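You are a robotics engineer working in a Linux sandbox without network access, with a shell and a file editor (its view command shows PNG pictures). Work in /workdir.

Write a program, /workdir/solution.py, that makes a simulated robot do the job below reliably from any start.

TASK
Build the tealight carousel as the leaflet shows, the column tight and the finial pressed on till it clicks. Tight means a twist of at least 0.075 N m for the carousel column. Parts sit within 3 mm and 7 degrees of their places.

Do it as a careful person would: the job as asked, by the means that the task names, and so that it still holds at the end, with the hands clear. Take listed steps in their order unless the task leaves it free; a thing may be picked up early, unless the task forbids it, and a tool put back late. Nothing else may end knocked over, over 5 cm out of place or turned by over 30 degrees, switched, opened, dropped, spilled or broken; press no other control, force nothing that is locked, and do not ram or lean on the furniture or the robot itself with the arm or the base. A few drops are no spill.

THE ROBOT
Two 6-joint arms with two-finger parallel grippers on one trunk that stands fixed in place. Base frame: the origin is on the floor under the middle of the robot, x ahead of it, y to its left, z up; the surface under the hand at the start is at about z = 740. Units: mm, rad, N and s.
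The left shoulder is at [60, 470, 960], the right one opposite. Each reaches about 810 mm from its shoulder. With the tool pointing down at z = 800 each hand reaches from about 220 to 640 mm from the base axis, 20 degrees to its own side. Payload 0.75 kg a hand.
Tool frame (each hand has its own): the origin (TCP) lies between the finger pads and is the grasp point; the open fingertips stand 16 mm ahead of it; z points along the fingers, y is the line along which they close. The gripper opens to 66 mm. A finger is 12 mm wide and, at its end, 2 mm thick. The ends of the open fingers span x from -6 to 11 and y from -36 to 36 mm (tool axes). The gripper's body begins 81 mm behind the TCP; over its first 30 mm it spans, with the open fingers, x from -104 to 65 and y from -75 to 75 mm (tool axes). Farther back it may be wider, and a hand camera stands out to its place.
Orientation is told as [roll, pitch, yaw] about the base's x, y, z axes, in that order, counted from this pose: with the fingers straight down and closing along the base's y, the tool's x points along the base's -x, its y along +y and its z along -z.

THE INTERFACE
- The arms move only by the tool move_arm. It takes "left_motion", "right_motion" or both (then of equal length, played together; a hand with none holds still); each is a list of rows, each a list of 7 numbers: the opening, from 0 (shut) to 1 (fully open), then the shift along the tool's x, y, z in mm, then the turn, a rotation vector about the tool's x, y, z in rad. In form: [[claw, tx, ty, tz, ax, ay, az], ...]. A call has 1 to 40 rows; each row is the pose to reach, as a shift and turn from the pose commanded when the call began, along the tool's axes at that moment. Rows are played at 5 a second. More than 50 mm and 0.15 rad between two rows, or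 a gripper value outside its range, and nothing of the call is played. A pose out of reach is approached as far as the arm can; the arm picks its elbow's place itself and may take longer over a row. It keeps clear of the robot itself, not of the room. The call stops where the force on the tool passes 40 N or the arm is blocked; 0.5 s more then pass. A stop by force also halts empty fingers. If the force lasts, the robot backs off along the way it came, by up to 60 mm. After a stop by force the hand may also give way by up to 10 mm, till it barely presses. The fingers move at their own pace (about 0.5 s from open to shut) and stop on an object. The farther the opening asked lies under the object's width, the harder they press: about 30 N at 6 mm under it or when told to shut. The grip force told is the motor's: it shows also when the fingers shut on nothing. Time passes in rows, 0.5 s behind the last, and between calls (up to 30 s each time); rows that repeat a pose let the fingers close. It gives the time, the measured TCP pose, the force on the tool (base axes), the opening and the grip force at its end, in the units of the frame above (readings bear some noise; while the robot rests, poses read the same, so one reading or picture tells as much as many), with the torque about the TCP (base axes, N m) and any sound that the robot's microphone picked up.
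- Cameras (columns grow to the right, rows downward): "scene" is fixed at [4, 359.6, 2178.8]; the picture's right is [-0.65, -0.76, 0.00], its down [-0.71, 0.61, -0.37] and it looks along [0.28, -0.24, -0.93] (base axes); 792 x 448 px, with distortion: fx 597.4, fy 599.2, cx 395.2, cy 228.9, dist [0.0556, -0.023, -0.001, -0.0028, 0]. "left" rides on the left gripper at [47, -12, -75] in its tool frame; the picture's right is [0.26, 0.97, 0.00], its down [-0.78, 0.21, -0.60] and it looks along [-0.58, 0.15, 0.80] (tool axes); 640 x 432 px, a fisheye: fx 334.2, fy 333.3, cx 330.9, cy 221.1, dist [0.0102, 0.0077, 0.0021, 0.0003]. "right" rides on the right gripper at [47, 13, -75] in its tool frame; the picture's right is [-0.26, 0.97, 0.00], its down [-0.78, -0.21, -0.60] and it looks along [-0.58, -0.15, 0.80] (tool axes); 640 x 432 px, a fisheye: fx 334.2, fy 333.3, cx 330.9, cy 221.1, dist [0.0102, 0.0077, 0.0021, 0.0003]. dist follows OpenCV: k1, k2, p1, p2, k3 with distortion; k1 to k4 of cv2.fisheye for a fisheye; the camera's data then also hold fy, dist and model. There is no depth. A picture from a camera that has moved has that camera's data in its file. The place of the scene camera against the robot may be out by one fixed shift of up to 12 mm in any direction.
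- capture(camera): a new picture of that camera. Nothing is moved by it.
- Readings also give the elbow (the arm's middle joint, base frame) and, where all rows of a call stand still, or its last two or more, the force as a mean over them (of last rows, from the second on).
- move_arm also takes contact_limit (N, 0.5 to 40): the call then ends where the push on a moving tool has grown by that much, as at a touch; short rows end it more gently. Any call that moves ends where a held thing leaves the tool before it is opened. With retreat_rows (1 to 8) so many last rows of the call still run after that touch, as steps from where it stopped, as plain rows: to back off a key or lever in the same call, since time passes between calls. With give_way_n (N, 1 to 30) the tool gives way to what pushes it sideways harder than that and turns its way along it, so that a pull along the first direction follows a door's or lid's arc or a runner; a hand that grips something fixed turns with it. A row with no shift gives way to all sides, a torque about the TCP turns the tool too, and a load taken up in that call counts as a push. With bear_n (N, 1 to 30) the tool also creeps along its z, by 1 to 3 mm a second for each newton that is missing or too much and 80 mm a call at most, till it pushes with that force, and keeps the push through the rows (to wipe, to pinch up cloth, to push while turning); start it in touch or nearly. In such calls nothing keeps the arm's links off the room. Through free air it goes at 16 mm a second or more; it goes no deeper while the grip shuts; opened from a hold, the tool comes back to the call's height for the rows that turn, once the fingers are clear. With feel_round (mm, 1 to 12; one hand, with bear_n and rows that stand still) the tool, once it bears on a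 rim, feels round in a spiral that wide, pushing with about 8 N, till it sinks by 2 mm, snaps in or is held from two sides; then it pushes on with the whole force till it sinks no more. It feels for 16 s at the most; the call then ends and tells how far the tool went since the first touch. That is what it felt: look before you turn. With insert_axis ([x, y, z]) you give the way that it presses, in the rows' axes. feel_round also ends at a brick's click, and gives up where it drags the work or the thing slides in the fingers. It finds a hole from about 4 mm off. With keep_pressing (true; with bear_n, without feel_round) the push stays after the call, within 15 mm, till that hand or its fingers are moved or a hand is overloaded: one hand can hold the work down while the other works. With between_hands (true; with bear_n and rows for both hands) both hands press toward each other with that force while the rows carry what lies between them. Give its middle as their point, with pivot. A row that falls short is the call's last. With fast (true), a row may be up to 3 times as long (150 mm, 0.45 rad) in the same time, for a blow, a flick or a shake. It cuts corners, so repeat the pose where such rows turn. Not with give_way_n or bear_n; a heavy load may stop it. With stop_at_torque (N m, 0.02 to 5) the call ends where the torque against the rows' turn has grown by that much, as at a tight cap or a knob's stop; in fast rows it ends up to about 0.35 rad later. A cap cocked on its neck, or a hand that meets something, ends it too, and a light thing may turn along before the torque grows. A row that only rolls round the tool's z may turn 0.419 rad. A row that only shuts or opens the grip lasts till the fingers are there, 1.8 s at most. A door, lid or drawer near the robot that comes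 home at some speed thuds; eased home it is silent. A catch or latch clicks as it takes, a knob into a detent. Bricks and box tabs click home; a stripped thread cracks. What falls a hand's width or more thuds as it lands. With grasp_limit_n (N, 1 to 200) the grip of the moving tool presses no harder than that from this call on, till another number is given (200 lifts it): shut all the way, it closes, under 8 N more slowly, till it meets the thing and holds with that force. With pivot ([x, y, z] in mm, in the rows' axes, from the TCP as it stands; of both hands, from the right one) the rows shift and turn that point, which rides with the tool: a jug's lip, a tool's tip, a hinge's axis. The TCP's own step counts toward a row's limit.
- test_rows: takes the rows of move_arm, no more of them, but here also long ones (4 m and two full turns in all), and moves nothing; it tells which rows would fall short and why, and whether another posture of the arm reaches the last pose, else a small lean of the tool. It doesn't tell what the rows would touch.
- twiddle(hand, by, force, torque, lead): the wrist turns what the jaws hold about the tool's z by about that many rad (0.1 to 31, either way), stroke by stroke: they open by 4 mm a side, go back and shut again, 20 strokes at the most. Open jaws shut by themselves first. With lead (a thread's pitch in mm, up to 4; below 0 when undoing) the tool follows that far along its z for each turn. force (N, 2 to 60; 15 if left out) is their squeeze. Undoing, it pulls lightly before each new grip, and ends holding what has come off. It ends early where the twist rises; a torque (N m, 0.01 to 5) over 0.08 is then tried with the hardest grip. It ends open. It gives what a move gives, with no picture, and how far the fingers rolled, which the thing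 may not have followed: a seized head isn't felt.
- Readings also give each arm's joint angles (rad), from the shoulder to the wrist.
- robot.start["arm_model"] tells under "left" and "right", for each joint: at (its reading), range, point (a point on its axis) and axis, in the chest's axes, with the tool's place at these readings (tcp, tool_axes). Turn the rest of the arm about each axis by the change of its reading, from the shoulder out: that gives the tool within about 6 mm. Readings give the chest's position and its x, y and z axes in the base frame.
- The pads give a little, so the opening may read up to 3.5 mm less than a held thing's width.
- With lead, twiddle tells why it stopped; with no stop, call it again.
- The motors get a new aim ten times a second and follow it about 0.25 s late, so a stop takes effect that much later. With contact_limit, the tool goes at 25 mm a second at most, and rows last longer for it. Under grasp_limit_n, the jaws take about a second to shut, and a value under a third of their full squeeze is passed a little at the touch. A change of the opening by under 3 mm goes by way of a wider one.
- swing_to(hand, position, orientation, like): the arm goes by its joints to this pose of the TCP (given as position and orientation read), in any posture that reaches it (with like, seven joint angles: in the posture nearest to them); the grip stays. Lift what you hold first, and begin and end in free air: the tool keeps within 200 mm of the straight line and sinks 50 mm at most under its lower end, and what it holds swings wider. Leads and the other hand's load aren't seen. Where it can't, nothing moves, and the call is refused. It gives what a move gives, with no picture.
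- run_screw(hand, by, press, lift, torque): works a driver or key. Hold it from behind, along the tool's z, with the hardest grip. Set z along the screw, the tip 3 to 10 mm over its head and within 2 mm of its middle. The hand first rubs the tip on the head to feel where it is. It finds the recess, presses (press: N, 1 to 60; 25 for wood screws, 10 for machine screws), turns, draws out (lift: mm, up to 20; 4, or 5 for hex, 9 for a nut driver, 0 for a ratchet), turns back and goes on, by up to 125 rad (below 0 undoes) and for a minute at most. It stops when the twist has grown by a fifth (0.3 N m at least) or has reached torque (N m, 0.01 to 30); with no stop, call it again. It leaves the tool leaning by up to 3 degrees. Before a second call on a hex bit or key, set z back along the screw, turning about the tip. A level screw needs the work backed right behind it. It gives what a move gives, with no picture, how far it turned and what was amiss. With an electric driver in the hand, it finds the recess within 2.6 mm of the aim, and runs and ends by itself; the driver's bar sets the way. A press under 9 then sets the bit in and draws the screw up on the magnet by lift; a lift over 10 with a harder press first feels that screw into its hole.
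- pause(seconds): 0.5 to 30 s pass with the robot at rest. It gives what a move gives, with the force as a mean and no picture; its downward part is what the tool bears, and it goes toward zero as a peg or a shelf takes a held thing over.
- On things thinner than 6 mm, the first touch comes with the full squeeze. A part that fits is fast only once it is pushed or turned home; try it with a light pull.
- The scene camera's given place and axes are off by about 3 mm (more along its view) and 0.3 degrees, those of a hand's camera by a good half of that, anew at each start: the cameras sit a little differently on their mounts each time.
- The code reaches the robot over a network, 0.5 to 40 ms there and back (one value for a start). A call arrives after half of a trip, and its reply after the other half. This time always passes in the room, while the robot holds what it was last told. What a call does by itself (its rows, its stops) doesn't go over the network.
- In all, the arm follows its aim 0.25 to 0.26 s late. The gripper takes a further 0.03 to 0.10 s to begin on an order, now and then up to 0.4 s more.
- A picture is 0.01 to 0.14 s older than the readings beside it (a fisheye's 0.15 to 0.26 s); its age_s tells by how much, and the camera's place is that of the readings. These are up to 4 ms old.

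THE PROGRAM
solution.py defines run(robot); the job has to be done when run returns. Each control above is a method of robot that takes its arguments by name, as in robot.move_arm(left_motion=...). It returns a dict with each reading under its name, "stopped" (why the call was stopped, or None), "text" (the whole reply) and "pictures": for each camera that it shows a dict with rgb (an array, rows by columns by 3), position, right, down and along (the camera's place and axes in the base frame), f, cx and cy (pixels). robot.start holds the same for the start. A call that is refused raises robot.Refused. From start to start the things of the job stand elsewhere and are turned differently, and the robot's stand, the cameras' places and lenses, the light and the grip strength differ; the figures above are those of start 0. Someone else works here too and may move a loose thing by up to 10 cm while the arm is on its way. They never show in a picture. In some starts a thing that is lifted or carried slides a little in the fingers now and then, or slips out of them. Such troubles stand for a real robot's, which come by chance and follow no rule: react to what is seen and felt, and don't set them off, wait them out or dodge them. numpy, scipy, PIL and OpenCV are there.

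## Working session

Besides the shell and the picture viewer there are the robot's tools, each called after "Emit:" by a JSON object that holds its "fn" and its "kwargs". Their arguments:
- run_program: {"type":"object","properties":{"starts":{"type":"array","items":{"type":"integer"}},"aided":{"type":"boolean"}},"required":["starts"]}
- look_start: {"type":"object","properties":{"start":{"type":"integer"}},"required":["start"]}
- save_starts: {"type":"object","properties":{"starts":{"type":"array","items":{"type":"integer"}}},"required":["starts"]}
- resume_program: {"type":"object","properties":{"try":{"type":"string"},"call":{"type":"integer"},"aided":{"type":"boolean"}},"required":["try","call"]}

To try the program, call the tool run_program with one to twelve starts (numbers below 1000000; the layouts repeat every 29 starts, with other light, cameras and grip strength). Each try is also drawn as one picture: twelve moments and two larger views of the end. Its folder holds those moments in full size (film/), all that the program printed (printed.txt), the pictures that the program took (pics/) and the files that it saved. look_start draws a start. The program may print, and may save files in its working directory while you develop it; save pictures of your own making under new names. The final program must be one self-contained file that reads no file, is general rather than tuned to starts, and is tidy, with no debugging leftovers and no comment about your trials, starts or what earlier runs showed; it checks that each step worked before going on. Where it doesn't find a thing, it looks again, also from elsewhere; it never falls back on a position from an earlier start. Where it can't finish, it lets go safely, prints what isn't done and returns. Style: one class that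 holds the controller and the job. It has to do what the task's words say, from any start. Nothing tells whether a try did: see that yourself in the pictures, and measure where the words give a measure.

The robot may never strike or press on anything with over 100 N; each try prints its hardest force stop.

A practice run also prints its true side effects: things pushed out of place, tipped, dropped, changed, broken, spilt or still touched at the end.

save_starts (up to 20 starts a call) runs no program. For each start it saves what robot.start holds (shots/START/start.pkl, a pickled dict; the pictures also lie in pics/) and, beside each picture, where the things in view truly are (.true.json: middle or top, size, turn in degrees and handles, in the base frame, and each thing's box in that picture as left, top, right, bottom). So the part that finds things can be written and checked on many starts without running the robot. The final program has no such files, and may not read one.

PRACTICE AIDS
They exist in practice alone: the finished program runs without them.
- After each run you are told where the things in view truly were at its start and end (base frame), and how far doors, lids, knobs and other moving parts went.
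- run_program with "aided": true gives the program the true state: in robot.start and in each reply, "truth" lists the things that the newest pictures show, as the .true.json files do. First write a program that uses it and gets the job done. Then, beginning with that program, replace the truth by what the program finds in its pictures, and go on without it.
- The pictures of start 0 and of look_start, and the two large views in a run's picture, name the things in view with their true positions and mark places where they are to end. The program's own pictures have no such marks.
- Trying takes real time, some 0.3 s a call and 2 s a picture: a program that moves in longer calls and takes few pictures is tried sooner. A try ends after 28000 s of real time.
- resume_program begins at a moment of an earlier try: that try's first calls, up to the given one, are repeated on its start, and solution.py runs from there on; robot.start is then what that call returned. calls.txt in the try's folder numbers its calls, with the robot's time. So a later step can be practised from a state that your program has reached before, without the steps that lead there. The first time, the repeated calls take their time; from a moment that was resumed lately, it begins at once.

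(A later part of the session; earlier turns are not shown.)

```bash
cd /workdir && cat src/b3x_colour.py src/b4_reach.py
```

```text
MAT_COLOUR = np.array([70, 112, 111], np.float32)


def log_colours(smooth, gain):
    """The logarithms of red and blue against green, and green. An overexposed channel
    counts as much as the brightest one."""
    balanced = smooth * gain
    brightest = np.maximum.reduce(cv2.split(balanced))[..., None]
    red, green, blue = cv2.split(np.log(np.where(smooth > 249, brightest, balanced) + 4))
    return red - green, blue - green, np.exp(green)


def label_colours(view, mat, gain):
    """Names each pixel's colour, after balancing by mat and table. Gives that balance; the
    given one serves where too little of the mat shows."""
    smooth = cv2.GaussianBlur(view.rgb.astype(np.float32), (0, 0), .6)
    teal = mat_pixels(view.rgb)[::3, ::3]
    few = smooth[::3, ::3]
    if teal.sum() > 600:
        gain = MAT_COLOUR / np.median(few[teal], axis=0)
        red, blue, green = log_colours(few, gain)
        table = (np.hypot(red, blue) < .07) & (green > 160) & (few[..., 1:].max(2) < 248)
        if table.sum() > 500:
            gain = gain * np.exp(-np.array([np.median(red[table]), 0, np.median(blue[table])], np.float32))
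    red, blue, green = log_colours(smooth, gain)
    pixels = np.mgrid[:smooth.shape[0]:4, :smooth.shape[1]:4].T[..., ::-1] + 1.5
    outside = (np.abs(on_level(view, pixels, MAT_Z)[..., :2] - mat) - MAT_HALF).max(-1).T
    over_mat = cv2.resize(outside, smooth.shape[1::-1]) < -1.5
    glare = np.where(smooth[..., 0] > 249, .5, 1)
    view.labels = np.select(
        [np.minimum.reduce(cv2.split(smooth)) > 247,
         green * np.exp(np.maximum(red, 0)) < 45, (red > .45) & (blue > -.3),
         (blue < -.55 * glare - .6 * red) & (green > 135), blue < -.5 - .8 * red, (red < -.27) & (blue > -.12),
         (red > .04) & (blue < -.12), green < 85, (red > .07 * glare) & (blue > .015), (red < -.1) & (blue < -.08),
         (red > -.03) & (blue < -.1), red < -.2, over_mat | (green < .85 * cv2.dilate(green, np.ones((41, 41))))],
        [GLARE, ANY, RED, YELLOW, BRASS, TEAL, WOOD, ANY, PINK, MINT, WOOD, TEAL, GREY], WHITE).astype(np.uint8)
    return gain


def match_table():
    """How well a colour of a part (row) agrees with the colour of a pixel (column)."""
    table = np.full((11, 11), -.6, np.float32)
    table[:, [TEAL, WHITE, GLARE]] = -1
    np.fill_diagonal(table, 1)
    for part, pixel, value in ((PINK, WOOD, 0), (WOOD, PINK, 0), (PINK, GREY, 0), (PINK, WHITE, -.3), (PINK, GLARE, .3),
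                               (WOOD, BRASS, .5), (WOOD, GLARE, -.3), (YELLOW, BRASS, .5), (YELLOW, WOOD, 0),
                               (BRASS, YELLOW, .6), (BRASS, WOOD, .4), (GREY, WHITE, .1), (GREY, GLARE, 0),
                               (RED, PINK, .3), (RED, WOOD, 0)):
        table[part, pixel] = value
    table[ANY] = table[:, ANY] = 0
    return table


MATCH = match_table()


def labels_at(view, local):
    """The colours that a view has at points given in its camera's axes."""
    pixels = (through_lens(view, local) + .5).astype(np.int32)
    x, y = pixels[..., 0], pixels[..., 1]
    rows, columns = view.labels.shape
    return view.labels[y.clip(0, rows - 1), x.clip(0, columns - 1)] * ((x >= 0) & (x < columns) & (y >= 0) & (y < rows))


def colour_scores(views, shape, poses, count=160):
    """For each of many poses: the area of the shape that has the right colour in the views less
    what has a wrong one, and the area that could be judged, both in square mm."""
    coloured = np.flatnonzero(shape.colours)
    index = coloured[np.unique(np.linspace(0, len(coloured) - 1, count).astype(int))]
    points, normals = shape.skin[index].astype(np.float32), shape.normals[index].astype(np.float32)
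    score, judged = np.zeros(len(poses)), np.zeros(len(poses))
    for view in views:
        local = (inverse(view.pose) @ poses).astype(np.float32)
        turned = local[:, :3, :3].transpose(0, 2, 1)
        toward = -np.einsum('nij,nj->ni', turned, unit(local[:, :3, :3] @ shape.middle + local[:, :3, 3]))
        facing = np.maximum(toward @ normals.T, 0)
        labels = labels_at(view, points @ turned + local[:, None, :3, 3])
        score += (facing * MATCH[shape.colours[index], labels]).sum(1)
        judged += (facing * (labels > 0)).sum(1)
    area = shape.patch * len(coloured) / len(index)
    return score * area, judged * area


def judge(kind, pose, views, screens, spread, reaches=(6, 4, 3, 2, 2), hinge=None):
    """Fits a part's edges from a rough pose. Gives the part with the trust in it, 0 to 1."""
    shape = SHAPES[kind]
    pose, agreement, count = fit_edges(views, shape, pose, spread, reaches, screens, hinge)
    skin, normals, colours = (values[shape.colours > 0][::2] for values in (shape.skin, shape.normals, shape.colours))
    score = judged = 0.0
    for view in views:
        eye, points = carry(inverse(pose), view.pose[:3, 3]), carry(pose, skin)
        labels = labels_at(view, carry(inverse(view.pose), points))
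        area = 2 * shape.patch * np.maximum((unit(eye - skin) * normals).sum(1), 0) * (labels > 0)
        area *= in_sight(view, points, screens) & ~hidden_by(shape, eye, skin + .3 * normals)
        score, judged = score + area @ MATCH[colours, labels], judged + area.sum()
    share = max(score, 0) / (judged + 12 * shape.radius ** .5)
    return Record(kind=kind, pose=pose, hand=None, fitted=False, count=count, agreement=agreement, share=share,
                  trust=np.sqrt(agreement * share * count / (count + 8)))


def without(views, screens):
    """Copies of views in which the pixels of known shapes have no colour."""
    copies = [Record(**{**vars(view), 'labels': view.labels.copy()}) for view in views]
    for view in copies:
        for shape, pose in screens:
            points = carry(pose, shape.points)
            if ((points[::8] - view.pose[:3, 3]) @ view.pose[:3, 2]).min() > 15:
                pixels = project(view, points).round().astype(np.int32)
                for solid in range(len(shape.planes)):
                    outline = cv2.convexHull(pixels[shape.owner == solid])
                    cv2.fillConvexPoly(view.labels, outline, ANY)
                    cv2.polylines(view.labels, [outline], True, ANY, 2)
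    return copies


def about(pivot, rotations, places):
    """Poses with these rotations that put a part's point pivot at these places."""
    poses = np.tile(np.eye(4), (len(rotations), 1, 1))
    poses[:, :3, :3], poses[:, :3, 3] = rotations, places - rotations @ pivot
    return poses


def climb(merit, shape, pose, spread, rounds=6, axes=np.eye(3)):
    """Shakes a pose by spread (shift and turn along axes), ever less, and keeps to where its
    merit is highest. Gives the pose and that merit."""
    chance = np.random.default_rng(0)
    for _ in range(rounds):
        steps = (chance.normal(size=(100, 2, 3)) * np.reshape(spread, (2, 3)) @ axes.T).reshape(-1, 6)
        steps[0] = 0
        for _ in range(2):
            poses = about(shape.middle, Rotation.from_rotvec(steps[:, 3:]).as_matrix() @ pose[:3, :3],
                          carry(pose, shape.middle) + steps[:, :3])
            merits = merit(poses)
            best = np.argsort(-merits)
            steps = np.array([steps[best[0]], steps[best[:4]].mean(0), steps[best[:10]].mean(0)])
        pose, spread = poses[best[0]], np.multiply(spread, .7)
    return pose, merits[best[0]]


def orientations(rolls, pitches, yaws):
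    return Rotation.from_euler('xyz', [(a, b, c) for a in rolls for b in pitches for c in yaws], True).as_matrix()


# For each kind: the colour that marks it, a point amid that colour, the heights over the ground
# and the breadth at which it is looked for, and the ways in which it stands or lies.
ROUND = np.arange(0, 360, 15)
MARKS = {
    'base': (WOOD, (0, 0, 22), (22,), 45, orientations([0], [0], [0])),
    'tealight': (YELLOW, (0, 0, 15), (15,), 9, orientations([0], [0], [0])),
    'deck': (MINT, (0, 0, 12), (12,), 18, orientations([0], [0], range(0, 60, 10))),
    'hub': (WOOD, (0, 0, 18), (18,), 13, orientations([0], [0], range(0, 60, 10))),
    'tulip': (RED, (0, 0, 28), (28, 8), 4, orientations([0], [0], [0])),
    'column': (GREY, (0, 0, 25), (25, 12), 7, orientations([0], [0], [0])),
    'finial': (BRASS, (0, 0, 14), (14, 8), 4, orientations([0], [0], [0])),
    'vane': (PINK, (62, 0, 7), (5, 14, 24), 8, orientations(ROUND, (-24, -12, 0, 14, 30), range(0, 360, 12))),
}
FALLEN = np.vstack([orientations([180], [0], (0, 30)), orientations([0], [90], ROUND)])
# The turn after which a part looks the same again, and in how many steps that is tried.
SYMMETRY = {'base': (np.pi / 2, 10), 'deck': (2 * np.pi / 3, 2), 'column': (np.pi / 4, 3)}
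# How far a fit may shift and turn a part: one that lies anyhow, and one that stands level.
FREE = np.array([3, 3, 3, .1, .1, .1])
LEVEL = np.array([3, 3, .01, 1e-4, 1e-4, .1])
ON_AXIS = np.array([.6, .6, .1, 1e-4, 1e-4, .1])
SEATED = np.array([1.5, 1.5, 2, .06, .06, .1])
HELD = np.array([1.5, .3, 1.5, .015, .05, .015])
TRUST = .42
TURNED_OVER = shift(z=6.6) @ frame(rot_x(np.pi)) @ shift(z=-6.6)
# The tool's orientations for a picture, and the point between the fingers that it is aimed by.
VIEWING = orientations([0], range(-15, 60, 15), ROUND) @ DOWN
SIGHT = np.array([6.0, 0.0, 16.0])
# The places, from the mat's middle, that the left camera surveys; the right one mirrors them.
SURVEY = ((-20, 180), (90, 90), (100, 300), (40, 450), (-110, 400), (-130, 200), (-90, 30))


# ------------------------------------------------------------- grasps and room
TIP = np.array([3.9, 0.0, 16.0])
HAND_BODY = {h: make_shape([
    (box((-32, 20), (-79, 79), (-102, -71)), ANY),
    (np.vstack([box((34, 67), (-12.5 * s - 16, -12.5 * s + 16), (-98, -64)),
                box((15,), (-10, 10), (-125, -105))]), ANY),
    (np.vstack([box((-104, -60), (-33, 33), (-83,)), box((-128, -40), (-33, 33), (-110, -147))]), ANY),
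    (box((-48, 26), (-40, 40), (-235, -100)), ANY)], spacing=8) for h, s in SIDE.items()}
ARM_RADIUS = 45.0
APPROACH = 45.0
PARKED = {h: frame(DOWN, [290, 450 * s, 1000]) for h, s in SIDE.items()}
SHOULDER_STEP = np.eye(6)[1]
STAND = np.array([(x, y, 848) for x in range(108, 190, 20) for y in range(-560, 561, 14)])
LEAFLET = np.array([(200 + .5 * z, y, TABLE_Z + z) for y in range(-320, 160, 12) for z in range(0, 265, 12)])


RELAY_COST = 7.0


def turns(count):
    return np.array([frame(rot_z(2 * np.pi * k / count)) for k in range(count)])


def hand_parts(hand, tool, width):
    """The shapes of a hand, each with its pose."""
    return ([(FINGERS[side], tool @ shift(y=side * width / 2)) for side in (1, -1)]
            + [(HAND_BODY[hand], tool)])


def finger_room(points, width):
    """How far points, in the tool's frame, keep from the fingers at this opening."""
    folded = np.array([points[:, 0], np.abs(points[:, 1]) - width / 2, points[:, 2]]).T
    return -depth_inside(FINGERS[1], folded).max(initial=-99)


def hand_room(hand, tool, width, points):
    """How far the hand keeps from points of the room; its body has to keep 5 mm more."""
    x, y, z = local = tool[:3, :3].T @ points.T - (tool[:3, 3] @ tool[:3, :3])[:, None]
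    by_fingers = (np.abs(x) < 60) & (np.abs(y) < width / 2 + 60) & (np.abs(z + 15) < 65)
    by_body = (np.abs(x + 30) < 130) & (np.abs(y) < 110) & (np.abs(z + 150) < 120)
    return min(finger_room(local[:, by_fingers].T, width),
               -depth_inside(HAND_BODY[hand], local[:, by_body].T).max(initial=-99) - 5)


def pinches(kind, centre, closing, depth, width, downward=(0, 0, -1), tip=TIP, fitting=0.0, cost=0.0):
    """The grasps that close along one axis of a part, from all round that axis, with the
    fingertips reaching depth past centre. Those within the angle fitting of downward can
    put the part in its place."""
    shape, found = SHAPES[kind], []
    for lean in np.radians(np.arange(-180, 180, 12)):
        y = unit(closing)
        z = turn_by(y * lean) @ unit(downward)
        rotation = np.c_[np.cross(y, z), y, z]
        pose = frame(rotation, centre + z * depth - rotation @ tip)
        local = carry(inverse(pose), shape.skin)
        if finger_room(local, width) > -.6 and depth_inside(HAND_BODY['left'], local).max() < -8:
            between = local[(np.abs(local[:, 0]) < 20) & (np.abs(local[:, 1]) < width / 2 + 8), 2]
            found.append(Record(pose=pose, width=width, lean=lean, fits=abs(lean) < fitting, cost=cost,
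                                approach=max(APPROACH, TIP[2] + 14 - between.min())))
    return found


X, Y = np.eye(3)[:2]
# For each kind: its grasps, and the turns about its axis that give further ones.
GRASPS = {
    'base': (pinches('base', (0, 0, 30), Y, 4, 7.6, fitting=1.0), turns(24)),
    'tealight': (pinches('tealight', (0, 0, 12), Y, 4, 37.8, fitting=.9), turns(24)),
    'column': (pinches('column', (0, 0, 72), Y, 14, 14, tip=TIP * [0, 0, 1], fitting=.01)
               + pinches('column', (0, 0, 62), Y, 5, 14, fitting=.9, cost=1.5), turns(24)),
    'deck': (pinches('deck', (0, 0, 21), Y, 5, 24.8, fitting=.9), turns(24)),
    'tulip': (pinches('tulip', (0, 0, 21), Y, 5, 15, fitting=.9), turns(24)),
    'hub': (pinches('hub', (0, 0, 13), X, 6, 53.9, fitting=.9), turns(6)),
    'finial': (pinches('finial', (0, 0, 19), Y, 3, 16.8, fitting=.9), turns(24)),
    'vane': (pinches('vane', (10, 0, 8), Y, 4.5, 6.7, fitting=.7)
             + pinches('vane', (10, 0, 8), -Y, 4.5, 6.7, fitting=.7)
             + [grasp for roll in np.radians([30, 60, 90, 120, 150, 210, 240, 270, 300, 330]) for grasp in pinches(
                 'vane', (18, 0, 6.4), rot_x(roll) @ Y, 3, np.abs(rot_x(roll) @ Y) @ [0, 6.7, 12.8], rot_x(roll) @ UP,
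                 cost=3 * abs(np.sin(2 * roll)))], turns(1)),
}


def seats(host, places, entry, point, slack, force=3, spins=24, over=0):
    """A kind's places on its host. The part comes from over mm above its place, and its point
    meets the host entry mm above it. It is pressed with force, and is in when it lacks slack."""
    return Record(host=host, places=np.array(places), spins=turns(spins), entry=entry, over=max(over, entry),
                  point=(0, 0, point), slack=slack, force=force)


SEATS = {
    'tealight': seats('base', [shift(*centre) for centre in RINGS], 5, 0, 2.5),
    'column': seats('base', [shift(z=BASE_TOP)], 11, 0, 8),
    'deck': seats('column', [shift(z=FOOT_TOP)], SHAFT_TOP - FOOT_TOP, 0, 6, over=PIN_TOP - FOOT_TOP),
    'tulip': seats('deck', [shift(*(centre - 9 * UP)) for centre in DECK_HOLES], 9, 0, 4),
    'hub': seats('column', [shift(z=SHAFT_TOP)], PIN_TOP - SHAFT_TOP, 0, 5),
    'vane': seats('hub', turns(6) @ shift(*HUB_HOLES[0]), 14, -14, 4, spins=1),
    'finial': seats('column', [shift(z=SHAFT_TOP + 20)], 10, 0, 1.2, force=20),
}


def lying_vane(roll, pitch):
    pose = frame(orientations([roll], [pitch], [0])[0], [-41, 0, 0])
    return shift(z=-carry(pose, SHAPES['vane'].corners)[:, 2].min()) @ pose


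# The poses in which a part may be laid down, the most useful first, each with those from which it
# falls into that pose: a vane lies on its blade or on one of its sides.
RESTS = {kind: [[np.eye(4)]] for kind in KIT}
RESTS['vane'] = [[lying_vane(-32, 11.3), lying_vane(-43, 4), lying_vane(-15, 3), lying_vane(0, 3)],
                 [lying_vane(-87, -13)], [lying_vane(93, -13), lying_vane(75, -13)]]
NOTHING = np.zeros((0, 3))


def near(points, pose, radius):
    return points[np.linalg.norm(points - pose[:3, 3], axis=1) < radius]


def tightness(room):
    """The cost of passing something with only that much room."""
    return 10 * np.exp(-max(room, -10) / 2.2) + np.exp(-room / 8) + 20 * max(.5 - room, 0)


def postures(hand, poses, zeros):
    """Joint readings for many tool poses at once, given the errors of the joints' zeros, and
    how awkward each posture is; inf out of reach."""
    wrist = poses[:, :3, 3] - poses[:, :3, 2] * HAND_LENGTH - SHOULDER[hand]
    upper, crank = np.linalg.norm(UPPER_ARM), np.arctan2(UPPER_ARM[0], UPPER_ARM[2])
    cosine = ((wrist * wrist).sum(1) - upper ** 2 - FOREARM ** 2) / (2 * upper * FOREARM)
    bend = np.arccos(np.clip(cosine, -1, 1))
    waist = np.arctan2(wrist[:, 1], wrist[:, 0])
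    lift = (np.arctan2(np.hypot(wrist[:, 0], wrist[:, 1]), wrist[:, 2]) - crank
            - np.arctan2(FOREARM * np.sin(bend), upper + FOREARM * np.cos(bend)))
    m = Rotation.from_euler('ZY', np.c_[waist, lift + bend + crank]).inv().as_matrix() @ poses[:, :3, :3]
    q = np.c_[waist, lift, bend + crank, np.arctan2(m[:, 1, 2], m[:, 0, 2]),
              np.arccos(np.clip(m[:, 2, 2], -1, 1)), np.arctan2(m[:, 2, 1], -m[:, 2, 0])] - zeros
    slack = np.minimum(q - EASY_LOW, EASY_HIGH - q)
    awkward = 3 * np.exp(-np.maximum(slack, 0) / .15).sum(1) + .05 * q[:, 5] ** 2 + .15 * q[:, 3] ** 2
    return q, np.where(slack.min(1) > 0, awkward, np.inf)


EASY_LOW = np.array([-1.9, -1.4, .5, -2.4, .3, -2.8])
EASY_HIGH = np.array([1.9, 1.17, 2.8, 2.4, 2.1, 2.8])
```

```bash
cd /workdir && cat src/c_ctrl.py src/cf_find.py
```

```text
class CarouselBuilder:
    """The controller of the two arms, and the job."""

    def __init__(self, robot):
        self.robot = robot
        self.arms = {h: Record(errors=np.zeros(len(ARM_SPREAD)), covariance=np.diag(ARM_SPREAD ** 2),
                               mount=MOUNT[h], gain=np.ones(3, np.float32), q=None, claw=1.0,
                               sightings=0, load=None, grasp=None, grip=None) for h in HANDS}
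        self.take(robot.start)
        for hand, arm in self.arms.items():
            view = make_view(robot.start['pictures'][hand])
            view.width = arm.width
            arm.mount = mount_from_fingers([view], hand)
            arm.errors[21:24] = (arm.mount - MOUNT[hand])[:3, 3]
            self.guess_aim(hand)
        self.scene = make_view(robot.start['pictures']['scene'])
        self.mat, self.tight = self.find_mat(), False
        self.things = [Record(kind=kind, pose=shift(*(self.mat + [x, y]), MAT_Z), hand=None, fitted=False)
                       for kind, x, y in RACKS]

    # ------------------------------------------------------- readings and poses
    def take(self, reply):
        """Notes the readings of a reply."""
        self.reply = reply
        for hand, arm in self.arms.items():
            pose = frame(Rotation.from_euler('xyz', reply[hand + '_orientation']).as_matrix() @ DOWN,
                         reply[hand + '_position'])
            told = np.delete(reply[hand + '_joint angles'], 2) * np.where([1, 0, 0, 1, 0, 1], -SIDE[hand], 1)
            q = arm_joints(hand, pose, told)
            q = told if q is None else q
            if arm.q is not None:
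                kept = np.ones(len(ARM_SPREAD))
                kept[PLAY] = np.exp(-np.abs(q - arm.q) / .1)
                arm.errors = arm.errors * kept
                arm.covariance = arm.covariance * np.outer(kept, kept) + np.diag((1 - kept ** 2) * ARM_SPREAD ** 2)
            arm.q, arm.width = q, reply[hand + '_gripper_width']
            arm.force = np.array(reply[hand + '_contact_force'])
        return reply

    def tool(self, hand, q=None):
        """The tool's true pose, now or at the joint readings q."""
        arm = self.arms[hand]
        return camera_pose(hand, arm.q if q is None else q, arm.errors) @ inverse(arm.mount)

    def joints_for(self, hand, pose, near=None):
        """The joint readings at which the tool truly has this pose, None out of reach."""
        q = arm_joints(hand, pose, near)
        if q is None:
            q = arm_joints(hand, nudged(pose, np.r_[20 * unit(SHOULDER[hand] - pose[:3, 3]), 0, 0, 0]), near)
        for _ in range(3):
            if q is None:
                break
            q = arm_joints(hand, nudged(arm_pose(hand, q), difference(pose, self.tool(hand, q))), q)
        return q

    def find_mat(self):
        """The middle of the mat, by the scene camera."""
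        mask = cv2.morphologyEx(mat_pixels(self.scene.rgb).astype(np.uint8), cv2.MORPH_OPEN, np.ones((5, 5)))
        points = on_level(self.scene, np.argwhere(mask)[:, ::-1], MAT_Z)[:, :2]
        points = points[(np.abs(points - np.median(points, 0)) < 2 * MAT_HALF).all(1)]
        return np.percentile(points, [.3, 99.7], axis=0).mean(0)

    def look(self, hand):
        """A picture with its true pose. What the mat's grid shows also corrects the arm's model."""
        arm = self.arms[hand]
        view = make_view(self.robot.capture(camera=hand)['pictures'][hand])
        view.hand, view.width = hand, arm.width
        view.pose = expected = camera_pose(hand, arm.q, arm.errors)
        new = arm.sightings < 4
        found = pose_from_grid(view, self.mat, new) or pose_from_grid(view, self.mat, True)
        view.on_grid = False
        if found:
            view.pose, covariance = found
            if new:
                view.pose[:2, 3] += cell_from_outline(view, self.mat)
            slopes = np.array([difference(camera_pose(hand, arm.q, arm.errors + step), expected)
                               for step in np.diag(ARM_SPREAD / 10)]).T / (ARM_SPREAD / 10)
            miss = difference(view.pose, expected)
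            spread = slopes @ arm.covariance @ slopes.T + covariance + np.diag([.15] * 3 + [.0007] * 3) ** 2
            view.surprise, view.miss = miss @ np.linalg.solve(spread, miss), miss
            if view.surprise < 400:
                gain = arm.covariance @ slopes.T @ np.linalg.inv(spread)
                arm.errors = arm.errors + gain @ miss
                arm.covariance = arm.covariance - gain @ spread @ gain.T
                arm.sightings += 1
                view.on_grid = True
        if not view.on_grid or np.trace(covariance[:3, :3]) > .3:
            view.pose = camera_pose(hand, arm.q, arm.errors)
        view.tool = view.pose @ inverse(arm.mount)
        view.screens = hand_parts(hand, view.tool, arm.width)[:2]
        view.screens += hand_parts(OTHER[hand], self.tool(OTHER[hand]), self.arms[OTHER[hand]].width)
        arm.gain = label_colours(view, self.mat, arm.gain)
        return view

    # ------------------------------------------------------------------ moving
    @staticmethod
    def friction(hand, q):
        """How far each joint's aim has to lead for the joint to slide."""
        return STICTION[0] + STICTION[1] * np.abs(weight_torques(hand, q))

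    def resting_aim(self, hand, q, push=0.0):
        """The joint aims that hold the arm at q; push, -1 to 1, takes up each joint's friction."""
        return q + SAG[0] + SAG[1] * weight_torques(hand, q) + push * self.friction(hand, q)

    def guess_aim(self, hand):
        """Stands in for the arm's aim after a call that has changed it by itself."""
        arm = self.arms[hand]
        arm.aim, arm.push, arm.aim_known = self.resting_aim(hand, arm.q), np.zeros(6), False

    def play(self, hand, aims, **options):
        """Sends the arm through joint aims, a row each. Tells whether all were played."""
        arm = self.arms[hand]
        corners, aims = [arm.aim] + list(aims), []
        for a, b in zip(corners, corners[1:]):
            step = difference(arm_pose(hand, b), arm_pose(hand, a))
            count = int(max(np.linalg.norm(step[:3]) / 47, np.linalg.norm(step[3:]) / .14, np.abs(b - a).max() / .14)) + 1
            aims += list(np.linspace(a, b, count + 1)[1:])
        while aims:
            rows, back = [], inverse(arm_pose(hand, arm.aim))
            for aim in aims[:40]:
                step = back @ arm_pose(hand, aim)
                turn = turn_of(step[:3, :3])
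                if np.linalg.norm(turn) > 2 and rows:
                    break
                rows.append([float(v) for v in (arm.claw, *step[:3, 3], *turn)])
            reply = self.take(self.robot.move_arm(**{hand + '_motion': rows}, **options))
            arm.aim, aims = aims[len(rows) - 1], aims[len(rows):]
            if reply['stopped'] or np.linalg.norm(arm_pose(hand, arm.aim)[:3, 3] - reply[hand + '_position']) > 55:
                self.guess_aim(hand)
                return False
        return True

    def swing(self, hand, q):
        """Goes through free air to the joint readings q, after which the arm's aim is known."""
        arm = self.arms[hand]
        aim = self.resting_aim(hand, q)
        pose = arm_pose(hand, aim)
        like = np.insert(q * np.where([1, 0, 0, 1, 0, 1], -SIDE[hand], 1), 2, 0)
        self.take(self.robot.swing_to(
            hand=hand, position=pose[:3, 3].tolist(), like=like.tolist(),
            orientation=Rotation.from_matrix(pose[:3, :3] @ DOWN).as_euler('xyz').tolist()))
        arm.aim, arm.push, arm.aim_known = aim, np.zeros(6), True

    def follow(self, hand, path, pace=35.0, relax=True, **options):
        """Follows a list of joint readings at pace mm a row, making up for sag and friction."""
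        arm = self.arms[hand]
        corners, rows = [arm.q] + list(path), []
        for a, b in zip(corners, corners[1:]):
            poses = [arm_pose(hand, a + (b - a) * t) for t in np.linspace(0, 1, 5)]
            steps = np.array([difference(p, o) for o, p in zip(poses, poses[1:])])
            rows.append(4 * max(np.linalg.norm(steps[:, :3], axis=1).max() / pace, 1e-6,
                                np.linalg.norm(steps[:, 3:], axis=1).max() / min(.105, pace / 200)))
        times = np.r_[0, np.cumsum(rows)]
        samples = np.linspace(0, times[-1], int(np.ceil(times[-1])) + 1)
        track = np.array([np.interp(samples, times, joint) for joint in np.array(corners).T]).T
        pushes = np.clip(np.diff(track, axis=0) * min(len(track) - 1, 4) / .002, -1, 1)
        aims = [self.resting_aim(hand, q, push) for q, push in zip(track[1:], pushes)]
        aims += [aims[-1], self.resting_aim(hand, track[-1])] if relax else []
        arm.push = pushes[-1] * (not relax)
        return self.play(hand, aims, **options)

    def line(self, hand, pose, start=None):
        """Joint readings along the straight way to a true pose, None where it is out of reach."""
        q = self.arms[hand].q if start is None else start
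        origin = self.tool(hand, q)
        step = difference(pose, origin)
        count = int(max(np.linalg.norm(step[:3]) / 15, np.linalg.norm(step[3:]) / .15)) + 1
        path = []
        for i in range(count):
            q = self.joints_for(hand, nudged(origin, step * (i + 1) / count), q)
            if q is None or np.any(q < JOINT_LOW + .03) or np.any(q > JOINT_HIGH - .03):
                return None
            path.append(q)
        return path

    def move(self, hand, pose, pace=20.0, **options):
        path = self.line(hand, pose)
        if path is None:
            raise Trouble('a place is out of reach')
        return self.follow(hand, path, pace, **options)

    def miss(self, hand, pose, point, axis):
        """What the tool's point lacks to be as in pose: along axis, and sideways."""
        lack = carry(pose, point) - carry(self.tool(hand), point)
        return lack @ axis, lack - axis * (lack @ axis)

    def creep(self, hand, pose, point, axis, ahead, gain=.75):
        """A small step: ahead mm along axis, and sideways toward where the tool's point is in
        pose. The wrist, which has the least friction, makes the sideways part."""
        arm, now = self.arms[hand], self.tool(hand)
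        _, joints, axes = arm_chain(hand, arm.q)
        moves = np.c_[np.cross(axes, carry(arm_pose(hand, arm.q), point) - joints), axes].T
        sideways = self.miss(hand, pose, point, axis)[1]
        spin = difference(pose, now)[3:] @ axis
        step = np.linalg.solve(moves, np.r_[ahead * axis, 0, 0, 0])
        by_wrist = moves[:3, 3:] - np.outer(axis, axis @ moves[:3, 3:]) + 200 * np.outer(axis, axis @ moves[3:, 3:])
        step[3:] += gain * np.linalg.solve(by_wrist, sideways + 200 * axis * spin * (abs(spin) > .012))
        push = np.where(np.abs(step) > [.0008, .0005, .0008, .0012, .0012, .004], np.sign(step), arm.push)
        start = arm.aim + .8 * (push - arm.push) * self.friction(hand, arm.q)
        rows = int(abs(ahead) / 4) + 1
        arm.push = push
        return self.play(hand, [start + step * (i + 1) / rows for i in range(rows)])

    def settle(self, hand, pose, point, axis, within=.5, tries=6):
        """Comes along axis, through free air, till the tool's point is as in pose."""
        for _ in range(tries):
            ahead, sideways = self.miss(hand, pose, point, axis)
            if np.linalg.norm(sideways) > 3 or np.linalg.norm(difference(pose, self.tool(hand))[3:]) > .03:
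                self.move(hand, nudged(pose, np.r_[-axis * np.clip(ahead, 0, 4), 0, 0, 0]), 8, relax=False)
            elif -1.5 < ahead < .8 and np.linalg.norm(sideways) < within:
                return True
            else:
                self.creep(hand, pose, point, axis, 0 if -1.5 < ahead < .5 else ahead - .2 - .25 * max(ahead - 3, 0))
        return False

    def relax(self, hand):
        """Lets the arm rest where it is."""
        arm = self.arms[hand]
        arm.push = np.zeros(6)
        self.play(hand, [self.resting_aim(hand, arm.q)])

    def set_claw(self, hand, width, **options):
        arm = self.arms[hand]
        arm.claw = float(np.clip(width / FULL_OPENING, 0, 1))
        self.take(self.robot.move_arm(**{hand + '_motion': [[arm.claw, 0, 0, 0, 0, 0, 0]] * 2}, **options))

    # ------------------------------------------------------------------ finding
    def screens(self, *skipped):
        """The shapes and poses of all known things but the skipped ones."""
        return [(SHAPES[thing.kind], self.pose_of(thing)) for thing in self.things
                if not any(thing is other for other in skipped)]

    def candidates(self, kind, views, centre=None, radius=None):
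        """Places at which the views show the colour of a kind, the likeliest first."""
        colour, _, heights, breadth, _ = MARKS[kind]
        low, high = self.mat - [210, 560], self.mat + [260, 560]
        if centre is not None:
            low, high = np.maximum(low, centre[:2] - radius - breadth), np.minimum(high, centre[:2] + radius + breadth)
        flat = np.moveaxis(np.mgrid[low[0]:high[0]:4, low[1]:high[1]:4], 0, -1)
        on_leaflet = ((flat - self.mat > LEAFLET.min(0)[:2] - 10).all(-1)
                      & (flat[..., 1] - self.mat[1] < LEAFLET[:, 1].max()))
        layers, maps = [], []
        for height in heights:
            layers.append(np.dstack([flat, self.ground(flat) + height]))
            labels = np.array([labels_at(view, carry(inverse(view.pose), layers[-1]).astype(np.float32))
                               for view in views])
            share = (labels == colour).sum(0) / ((labels > 0).sum(0) + .5) * ~on_leaflet
            maps.append(cv2.GaussianBlur(share, (0, 0), breadth / 4))
        best, level = np.max(maps, 0), np.argmax(maps, 0)
        peaks = np.argwhere((best >= cv2.dilate(best, np.ones((9, 9)))) & (best > .05))
        return [layers[level[i, j]][i, j] for i, j in peaks[np.argsort(-best[tuple(peaks.T)])]]

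    @staticmethod
    def views_of(views, place, count=4):
        """The views that show most around a place, the nearest first."""
        around = place + np.vstack([ring(12, 0, 4), ring(45, 0, 8)])
        shown = [np.mean((labels_at(view, carry(inverse(view.pose), around)) > 0) * np.repeat([2, .5], [4, 8]))
                 / np.linalg.norm(view.pose[:3, 3] - place) for view in views]
        return [views[i] for i in np.argsort(shown)[::-1][:count] if shown[i] > 0]

    def lying_merit(self, views, shape, count=160):
        """A measure of poses: how well their colours fit and how well they rest on the ground."""
        corners = shape.corners[::len(shape.corners) // 40 + 1]

        def merit(poses):
            points = corners @ poses[:, :3, :3].transpose(0, 2, 1) + poses[:, None, :3, 3]
            gap = (points[..., 2] - self.ground(points, -2)).min(1)
            unrest = np.maximum(-gap - 1, 0) + np.clip(gap - 2, 0, 10) / 4
            return colour_scores(views, shape, poses, count)[0] / len(views) - unrest * shape.radius * .6
        return merit

    def upright(self, kind, pose):
        """The pose set level on the ground, if it nearly is so; else None."""
        rim = carry(pose, ring(12 if kind in ('deck', 'hub', 'base') else 2, 0, 8))
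        ground = self.ground(rim).max()
        if pose[2, 2] > np.cos(.07 if SHAPES[kind].radius > 25 else .2) and abs(pose[2, 3] - ground) < 4:
            return frame(rot_z(np.arctan2(pose[1, 0], pose[0, 0])), [*pose[:2, 3], ground])
        return None

    def identify(self, kind, place, views, screens, fallen):
        """The part of this kind that best explains the views near a place."""
        shape, (_, pivot, heights, breadth, rotations) = SHAPES[kind], MARKS[kind]
        views = self.views_of(views, place)
        if not views:
            return None
        level = kind == 'base' or kind != 'vane' and not fallen
        if level:
            place = np.r_[place[:2], self.ground(place) + heights[0]]
        elif kind != 'vane':
            rotations = np.vstack([rotations, FALLEN])
        poses = about(np.array(pivot, float), rotations, place)
        merits = self.lying_merit(views[:3], shape, 70)(poses)
        merit, found = self.lying_merit(views, shape), []
        for _ in range(1 if level else 7):
            pose = poses[merits.argmax()]
            merits[np.einsum('nij,ij->n', poses[:, :3, :3], pose[:3, :3]) > 2.6] = -np.inf
            reach = max(breadth / 3, 3)
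            found.append(climb(merit, shape, pose, [reach, reach, 1.5, .01, .01, .1] if level
                               else [reach, reach, 3, .12, .12, .12]))
        found = [judge(kind, self.spun(kind, pose, views, screens), views, screens, FREE)
                 for pose, _ in sorted(found, key=lambda option: -option[1])[:4]]

        def worth(part):
            return part.agreement * merit(part.pose[None])[0]

        best = max(found, key=worth)
        if kind == 'vane':
            return max(best, judge(kind, best.pose @ TURNED_OVER, views, screens, FREE), key=worth)
        level = self.upright(kind, best.pose)
        if level is not None:
            best = max(best, judge(kind, level, views, screens, LEVEL, (3, 2)),
                       key=lambda part: part.trust + .06 * is_level(part.pose))
        return best

    @staticmethod
    def spun(kind, pose, views, screens):
        """The pose turned about its axis so that rings, holes and flats lie as in the views."""
        period, count = SYMMETRY.get(kind, (0, 0))
        if not count:
            return pose
        shape = SHAPES[kind]
        pose = fit_edges(views, shape, pose, LEVEL, (8, 5, 3), screens)[0]
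        options = [fit_edges(views[:2], shape, pose @ frame(rot_z(period * k / count)), LEVEL, (5, 2), screens)
                   for k in range(count)]
        return max(options, key=lambda option: option[1])[0]

    def find(self, kind, views, centre=None, radius=None, fallen=False):
        """A part of this kind that the views show and that is not known yet, or None."""
        screens, best = self.screens(), None
        views = without(views, [screen for screen in screens if screen[0] is not SHAPES['base'] or not fallen])
        for place in self.candidates(kind, views, centre, radius)[:4]:
            found = self.identify(kind, place, views, screens, fallen)
            if found and (best is None or found.trust > best.trust):
                best = found
            if best and best.trust > .68:
                break
        return best if best and best.trust > TRUST else None

    def parts(self, kind, fitted=None):
        return [thing for thing in self.things if thing.kind == kind and fitted in (None, thing.fitted)]

    def missing(self):
        return [kind for kind in MARKS if len(self.parts(kind)) < KIT[kind]]

    def take_stock(self, views, centre=None, radius=None, fallen=False):
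        """Looks in the views for the parts that are not known."""
        for kind in self.missing():
            while kind in self.missing():
                found = self.find(kind, views, centre, radius, fallen)
                if not found:
                    break
                self.things.append(found)

    def view_of(self, place, distance, taken=(), hands=HANDS):
        """A picture of a place from that far, from another side than the views taken."""
        options, points = [], self.obstacles()
        for hand in hands:
            arm, eye = self.arms[hand], MOUNT[hand][:3, 3]
            tools = about(eye + distance * unit(SIGHT - eye), VIEWING, place)
            q, costs = self.reach_costs(hand, tools, [])
            rays = VIEWING @ unit(SIGHT - eye)
            costs += 5 * (1 + rays[:, 2]) + .3 * np.abs(q - arm.q).max(1) + 10 * bool(arm.load)
            for view in taken:
                costs += 3 * np.exp(-np.square(rays - unit(place - view.pose[:3, 3])).sum(1) / .2)
            options += [(cost, hand, tool) for cost, tool in zip(costs, tools) if cost < np.inf]
        for _, hand, tool in sorted(options, key=lambda option: option[0]):
            if self.room(hand, tool, FULL_OPENING, points) > 25:
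                self.park(OTHER[hand])
                if not self.arms[hand].load:
                    self.arms[hand].claw = 1.0
                self.travel(hand, tool)
                return [self.look(hand)]
        return []

    def survey(self, earlier=()):
        """Pictures of the whole workplace, from other sides than the earlier ones."""
        views = []
        for hand in HANDS:
            for x, y in SURVEY:
                place = np.r_[self.mat + [x, y * SIDE[hand]], MAT_Z]
                taken = self.views_of(earlier, place, 2) + views[-1:]
                views += self.view_of(place, 310 if self.arms[hand].sightings else 270, taken, [hand])
        return views

    def search(self, place=None):
        """Finds the parts that are not known: around a place first, then everywhere."""
        views = []
        for count in range(0 if place is None else 4):
            views += self.view_of(place, 270, views)
            if count and views:
                self.take_stock(views, place, 150, count > 1)
            if not self.missing():
                return
        for again in (False, True):
            views += self.survey(views)
            self.take_stock(views)
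            if again or place is not None:
                self.take_stock(views, fallen=True)
            if not self.missing():
                return

    def forget(self, thing):
        """Drops a thing from the known ones. Gives the place on the ground where it last was."""
        place = carry(self.pose_of(thing), SHAPES[thing.kind].middle)
        self.things = [other for other in self.things if other is not thing]
        if thing.hand:
            self.arms[thing.hand].load = None
        return np.r_[place[:2], self.ground(place)]

    def confirm(self, thing, view, spread=None, reaches=(9, 6, 4, 3, 2, 2)):
        """Corrects the pose of a thing that lies by a close view. Tells whether it is there."""
        spread = (LEVEL if is_level(thing.pose) else FREE / 2) if spread is None else spread
        seen = judge(thing.kind, thing.pose, [view], self.screens(thing), spread, reaches)
        if seen.trust > TRUST:
            self.put_at(thing, seen.pose)
        return seen.trust > TRUST

    def put_at(self, thing, pose):
        """Notes a thing's new pose; what is fitted to it goes along."""
        step = pose @ inverse(thing.pose)
        thing.pose = pose
        for other in self.things:
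            if other.fitted and other.kind != 'base' and SEATS[other.kind].host == thing.kind:
                self.put_at(other, step @ other.pose)

    def confirm_load(self, hand, view):
        """Corrects how a hand holds its load by a view. Tells whether the load shows."""
        arm = self.arms[hand]
        kind, pose, hinge = arm.load.kind, view.tool @ arm.grip, view.tool @ shift(*TIP) @ shift(z=-4)
        seen = judge(kind, pose, [view], [], HELD, hinge=hinge)
        if seen.trust < .7:
            for spread in (1, 2.5):
                slid = climb(lambda poses: colour_scores([view], SHAPES[kind], poses)[0], SHAPES[kind], pose,
                             spread * np.array([3, 0, 3, 0, .12, 0]), axes=view.tool[:3, :3])[0]
                other = judge(kind, slid, [view], [], HELD * 2, hinge=hinge)
                seen = other if other.trust > seen.trust + .04 else seen
        if seen.trust < .6 and kind == 'vane':
            rolled = climb(lambda poses: colour_scores([view], SHAPES[kind], poses)[0], SHAPES[kind], pose,
                           [3, 3, 3, .3, .08, .08], axes=pose[:3, :3])[0]
            other = judge(kind, rolled, [view], [], FREE, hinge=hinge)
            seen = other if other.trust > seen.trust + .04 else seen
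        if seen.trust > TRUST:
            arm.grip = inverse(view.tool) @ seen.pose
        return seen.trust > TRUST
```

```bash
cd /workdir && cat src/d_plan.py
```

```text
    # ------------------------------------------------------------ keeping clear
    def ground(self, points, margin=1.0):
        """The height of the table, the mat or the carousel's base under points."""
        height = np.where((np.abs(points[..., :2] - self.mat) < MAT_HALF + margin).all(-1), MAT_Z, TABLE_Z)
        for base in self.parts('base', True):
            height = height + BASE_TOP * (np.linalg.norm(points[..., :2] - base.pose[:2, 3], axis=-1) < 88 + margin)
        return height

    def pose_of(self, thing):
        return thing.pose if thing.hand is None else self.tool(thing.hand) @ self.arms[thing.hand].grip

    def obstacles(self, without=()):
        """Points on all that stands on the table."""
        return np.vstack([carry(thing.pose, SHAPES[thing.kind].hull) for thing in self.things
                          if thing.hand is None and not any(thing is skipped for skipped in without)]
                         + [STAND, LEAFLET + [*self.mat, 0]])

    def arm_points(self, hand):
        """Points on a hand, its forearm and what it holds."""
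        arm = self.arms[hand]
        joints = arm_chain(hand, arm.q)[1]
        parts = hand_parts(hand, self.tool(hand), arm.width)
        parts += [(SHAPES[arm.load.kind], self.pose_of(arm.load))] if arm.load else []
        forearm = np.linspace(joints[2], joints[4], 20)[:, None] + ARM_RADIUS * np.r_[np.eye(3), -np.eye(3)]
        return np.vstack([carry(pose, shape.hull) for shape, pose in parts] + [forearm.reshape(-1, 3)])

    def room(self, hand, tool, width, points):
        """How far a hand at this pose keeps from points and from the ground."""
        corners = FINGER + [0, width / 2, 0]
        fingers = carry(tool, np.concatenate([corners, corners * [1, -1, 1]]))
        return min(hand_room(hand, tool, width, points), 2 * (fingers[:, 2] - self.ground(fingers)).min(),
                   (HAND_BODY[hand].corners @ tool[2, :3]).min() + tool[2, 3] - MAT_Z - 5)

    def way_to(self, hand, goal):
        """Joint readings that lead to goal over what is in the way, as low as is safe."""
        arm, points = self.arms[hand], np.vstack([self.obstacles(), self.arm_points(OTHER[hand])])
        tree = cKDTree(points)
        width = max(arm.width, arm.claw * FULL_OPENING * (arm.load is None))
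        load = carry(arm.grip, SHAPES[arm.load.kind].hull[::6]) if arm.load else NOTHING

        def room_at(q):
            tool, joints = self.tool(hand, q), arm_chain(hand, q)[1]
            carried = carry(tool, load)
            return tool[:3, 3], min(
                self.room(hand, tool, width, points), carried[:, 2].min(initial=1e4) - MAT_Z,
                tree.query(carried, distance_upper_bound=40)[0].min(initial=40),
                tree.query(np.linspace(joints[2], joints[4], 12), distance_upper_bound=90)[0].min() - ARM_RADIUS)

        ends, best = [room_at(arm.q), room_at(goal)], (-np.inf, None)
        lifts = (0, .06, .12, .2, .3, .45)
        for first, last in sorted(((a, b) for a in lifts for b in lifts), key=lambda ab: sum(ab) + max(ab)):
            corners = [arm.q, arm.q - first * SHOULDER_STEP, goal - last * SHOULDER_STEP, goal]
            samples = np.vstack([np.linspace(a, b, int(np.abs((b - a) * [25, 25, 20, 10, 10, 6]).max()) + 2)[1:]
                                 for a, b in zip(corners, corners[1:])])
            spare = np.inf
            for q in samples[np.argsort(np.arange(len(samples)) % 4, kind='stable')]:
                place, room = room_at(q)
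                spare = min(spare, room - min(22, *(free - 2 + .2 * np.linalg.norm(place - end) for end, free in ends)))
                if spare < min(best[0], 0):
                    break
            if spare >= 0:
                return corners[1:]
            best = max(best, (spare, corners[1:]), key=lambda option: option[0])
        if best[0] < -15:
            raise Trouble('the way is blocked')
        return best[1]

    def travel(self, hand, pose):
        """Goes to a true pose over what is in the way."""
        goal = self.joints_for(hand, pose)
        if goal is None:
            raise Trouble('a place is out of reach')
        if not self.arms[hand].aim_known:
            self.swing(hand, self.arms[hand].q)
        if not self.follow(hand, self.way_to(hand, goal)):
            raise Trouble('the arm was stopped on its way')

    def park(self, hand):
        if np.linalg.norm(difference(PARKED[hand], self.tool(hand))[:3]) > 60:
            self.travel(hand, PARKED[hand])

    # ---------------------------------------------------------- choosing grasps
    def reach_costs(self, hand, tools, ways):
        """Joint angles for true tool poses, and how awkward they are there and ways further."""
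        arm = self.arms[hand]
        zeros = arm.errors[:6]
        tools = shift(*-arm.errors[16:19]) @ tools
        q, costs = postures(hand, tools, zeros)
        for way in ways:
            moved = tools.copy()
            moved[:, :3, 3] += way
            further, cost = postures(hand, moved, zeros)
            costs = np.where(np.abs(further - q).max(1) < 1, np.maximum(costs, .5 * cost), np.inf)
        return q, costs

    def picks(self, thing, hand, uses):
        """The ways in which a hand can reach a thing where it lies, for one of these uses."""
        found, spins = [], GRASPS[thing.kind][1]
        for use in uses:
            tools = thing.pose @ spins @ use.grasp.pose
            if use.cost < np.inf and tools[:, 2, 2].min() < -.45:
                costs = self.reach_costs(hand, tools, [-use.grasp.approach * tools[:, :3, 2], 30 * UP])[1]
                costs += use.cost + use.grasp.cost + 2 * (1 + tools[:, 2, 2])
                found += [Record(thing=thing, hand=hand, use=use, grasp=use.grasp, held_at=spins[i] @ use.grasp.pose,
                                 cost=costs[i]) for i in np.flatnonzero((costs < np.inf) & (tools[:, 2, 2] < -.45))]
        return found

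    def opening_for(self, hand, tool, width, points):
        """The best opening with which to come at a grasp, and the cost of how tight that is."""
        options = []
        shut = self.room(hand, tool, width, points)
        for gap in (7, 4.5, 2.5) if shut > -1 else ():
            opening = min(width + 2 * gap, FULL_OPENING)
            room = min(shut, *(self.room(hand, tool @ shift(z=-back), opening, points) + back / 20
                               for back in (0, 18, 40)))
            options.append((tightness(room) + tightness(gap) / 2, opening))
            if room > gap:
                break
        return min(options, default=(np.inf, FULL_OPENING))

    def best_setting(self, hand, grip, width, goals, over, points, later=0.0):
        """Of the poses goals, which cost so much later, the one in which a hand can best put what
        it holds by grip, coming down from over mm above; with its cost."""
        tools = goals @ inverse(grip)
        costs = self.reach_costs(hand, tools, [(over + 20) * UP, -25 * tools[:, :3, 2]])[1]
        costs += 2 * (1 + tools[:, 2, 2]) + later
        best = (np.inf, None)
        for i in np.argsort(costs)[:30]:
            if costs[i] + .3 >= best[0]:
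                break
            room = self.room(hand, tools[i], width + 6, points)
            if costs[i] + tightness(room) < best[0]:
                room = min(room, self.room(hand, tools[i] @ shift(z=-20), width + 6, points),
                           self.room(hand, shift(z=over) @ tools[i], width, points))
            if costs[i] + tightness(room) < best[0]:
                best = (costs[i] + tightness(room), goals[i])
        return best

    def best_pick(self, things, uses, limit=70.0):
        """The cheapest grasp of any of the things. uses holds, for each hand and grasp that is
        of use, what is done with it and what that costs."""
        options = [pick for thing in things for hand in HANDS for pick in self.picks(thing, hand, uses[hand])]
        points, best = {id(thing): near(self.obstacles([thing]), thing.pose, 330) for thing in things}, None
        for pick in sorted(options, key=lambda option: option.cost):
            if pick.cost + 1 >= limit:
                break
            tight, pick.opening = self.opening_for(pick.hand, pick.thing.pose @ pick.held_at, pick.grasp.width,
                                                   points[id(pick.thing)])
            pick.cost += tight
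            if pick.cost < limit:
                best, limit = pick, pick.cost
        if best is None:
            raise Trouble(f'no {things[0].kind} can be grasped' if things else 'a part is not found')
        return best

    def free_seats(self, kind):
        """The poses that a further part of this kind may take in the carousel."""
        seat = SEATS[kind]
        places = [place for place in self.parts(seat.host)[0].pose @ seat.places
                  if all(np.linalg.norm(part.pose[:3, 3] - place[:3, 3]) > 9 for part in self.parts(kind, True))]
        return (np.array(places)[:, None] @ seat.spins).reshape(-1, 4, 4)

    def fittings(self, kind):
        """For each hand, the grasps by which it can fit a part of this kind."""
        goals = self.free_seats(kind)
        points = near(self.obstacles(), goals[0] @ shift(z=80), 330)
        return {hand: [Record(grasp=grasp, goals=None, cost=self.best_setting(
            hand, inverse(grasp.pose), grasp.width, goals, SEATS[kind].over, points)[0])
            for grasp in GRASPS[kind][0] if grasp.fits] for hand in HANDS}

    def relays(self, kind, uses, kept_free=()):
        """The grasps by which a hand can lay a part down so that it can be picked up for one of
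        these uses. The discs kept_free stay free."""
        breadth = np.linalg.norm(carry(RESTS[kind][0][0], SHAPES[kind].corners)[:, :2], axis=1).max()
        spots = self.free_spots(breadth, kept_free)
        points, yaws = self.obstacles(), turns(12)
        laid = {hand: [] for hand in HANDS}
        poses = (spots[:, None] @ yaws).reshape(-1, 4, 4)
        for rests in RESTS[kind] if len(spots) else ():
            later = np.full((len(spots), len(yaws)), np.inf)
            for hand, use in ((hand, use) for hand in HANDS for use in uses[hand] + laid[hand] if use.cost < 40):
                tools = poses @ (rests[0] @ use.grasp.pose)
                if tools[0, 2, 2] < -.45:
                    cost = self.reach_costs(hand, tools, [-use.grasp.approach * tools[:, :3, 2]])[1]
                    cost += (use.cost + use.grasp.cost + 2 * (1 + tools[0, 2, 2])
                             + self.opening_for(hand, tools[0], use.grasp.width, NOTHING)[0])
                    later = np.minimum(later, cost.reshape(later.shape))
            later = (later if kind == 'vane' else later.min(1, keepdims=True) + np.zeros(len(yaws))).ravel()
            for grasp in GRASPS[kind][0]:
                falls = [(fall / 8 + 3 * tool[2, 2], shift(z=fall) @ rest)
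                         for rest in rests for tool in [poses[0] @ rest @ grasp.pose] if tool[2, 2] < -.3
                         for fall in ((0, 7, 14, 21, 28) if kind == 'vane' else (0,))
                         if self.room('left', shift(z=fall) @ tool, grasp.width + 14, NOTHING) > 4]
                for hand in HANDS if falls else ():
                    cost, release = min(falls, key=lambda option: option[0])
                    cost += self.best_setting(hand, inverse(grasp.pose), grasp.width, poses @ release, 10, points, later)[0]
                    laid[hand].append(Record(grasp=grasp, goals=poses @ release, later=later, cost=RELAY_COST + 3 + cost))
        return laid

    def free_spots(self, radius, kept_free):
        """Up to 40 level poses on the mat for a thing of that radius, those with most room."""
        spots = self.mat + np.mgrid[-140:141:35, -300:301:40].reshape(2, -1).T
        room = cKDTree(self.obstacles()[:, :2]).query(spots)[0] - radius
        for centre, reach in kept_free:
            room = np.minimum(room, np.linalg.norm(spots - centre, axis=1) - reach - radius)
        room *= (np.abs(spots - self.mat) < MAT_HALF - radius - 8).all(1)
        return np.array([shift(*spots[i], MAT_Z) for i in np.argsort(-room)[:40] if room[i] > 15]).reshape(-1, 4, 4)

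    def plan_pick(self, kind, limit):
        """The best pick of a loose part of this kind: to fit it if that costs under limit, or else
        to lay it down better."""
        uses, loose = self.fittings(kind), self.parts(kind, False)
        try:
            return self.best_pick(loose, uses, limit)
        except Trouble:
            laid = self.relays(kind, uses)
            return self.best_pick(loose, {hand: uses[hand] + laid[hand] for hand in HANDS})

    def base_goal(self, base):
        """Where the base should stand for both hands to reach over it and one of them straight
        down on the column; with the things that are in its way there."""
        spots = np.array([(self.mat[0] + x, y) for x in range(-102, 1, 6) for y in range(-90, 91, 6)]
                         + [base.pose[:2, 3]])
        over = np.array([frame(DOWN, [x, y, MAT_Z + BASE_TOP + 105]) for x, y in spots])
        reach = {hand: np.min([self.reach_costs(hand, over @ spin, [-35 * UP])[1] for spin in turns(6)], 0)
                 for hand in HANDS}
        costs = (np.minimum(*reach.values()) + np.square((np.hypot(spots[:, 0] - 60, 470 + np.abs(spots[:, 1])) - 555).clip(0) / 25)
                 + (self.mat[0] - 84 - spots[:, 0]).clip(0) / 20
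                 + np.linalg.norm(spots - base.pose[:2, 3], axis=1).clip(0, 10) / 10)
        ways = spots - base.pose[:2, 3]
        blocks = []
        for thing in self.things:
            if thing is not base and not thing.fitted:
                points = carry(thing.pose, SHAPES[thing.kind].hull[::8])[:, :2] - base.pose[:2, 3]
                along = np.clip(ways @ points.T / ((ways * ways).sum(1)[:, None] + 1e-9), 0, 1)
                room = np.linalg.norm(points - along[..., None] * ways[:, None], axis=2).min(1) - 90
                hit = room < min(7, np.linalg.norm(points, axis=1).min() - 91)
                costs += np.where(hit, {'vane': 8, **{kind: np.inf for kind, _, _ in RACKS}}.get(thing.kind, 3), 0)
                blocks.append((thing, hit))
        best = costs.argmin()
        if costs[best] == np.inf:
            raise Trouble('there is no room for the base')
        return spots[best], [thing for thing, hit in blocks if hit[best]]
```

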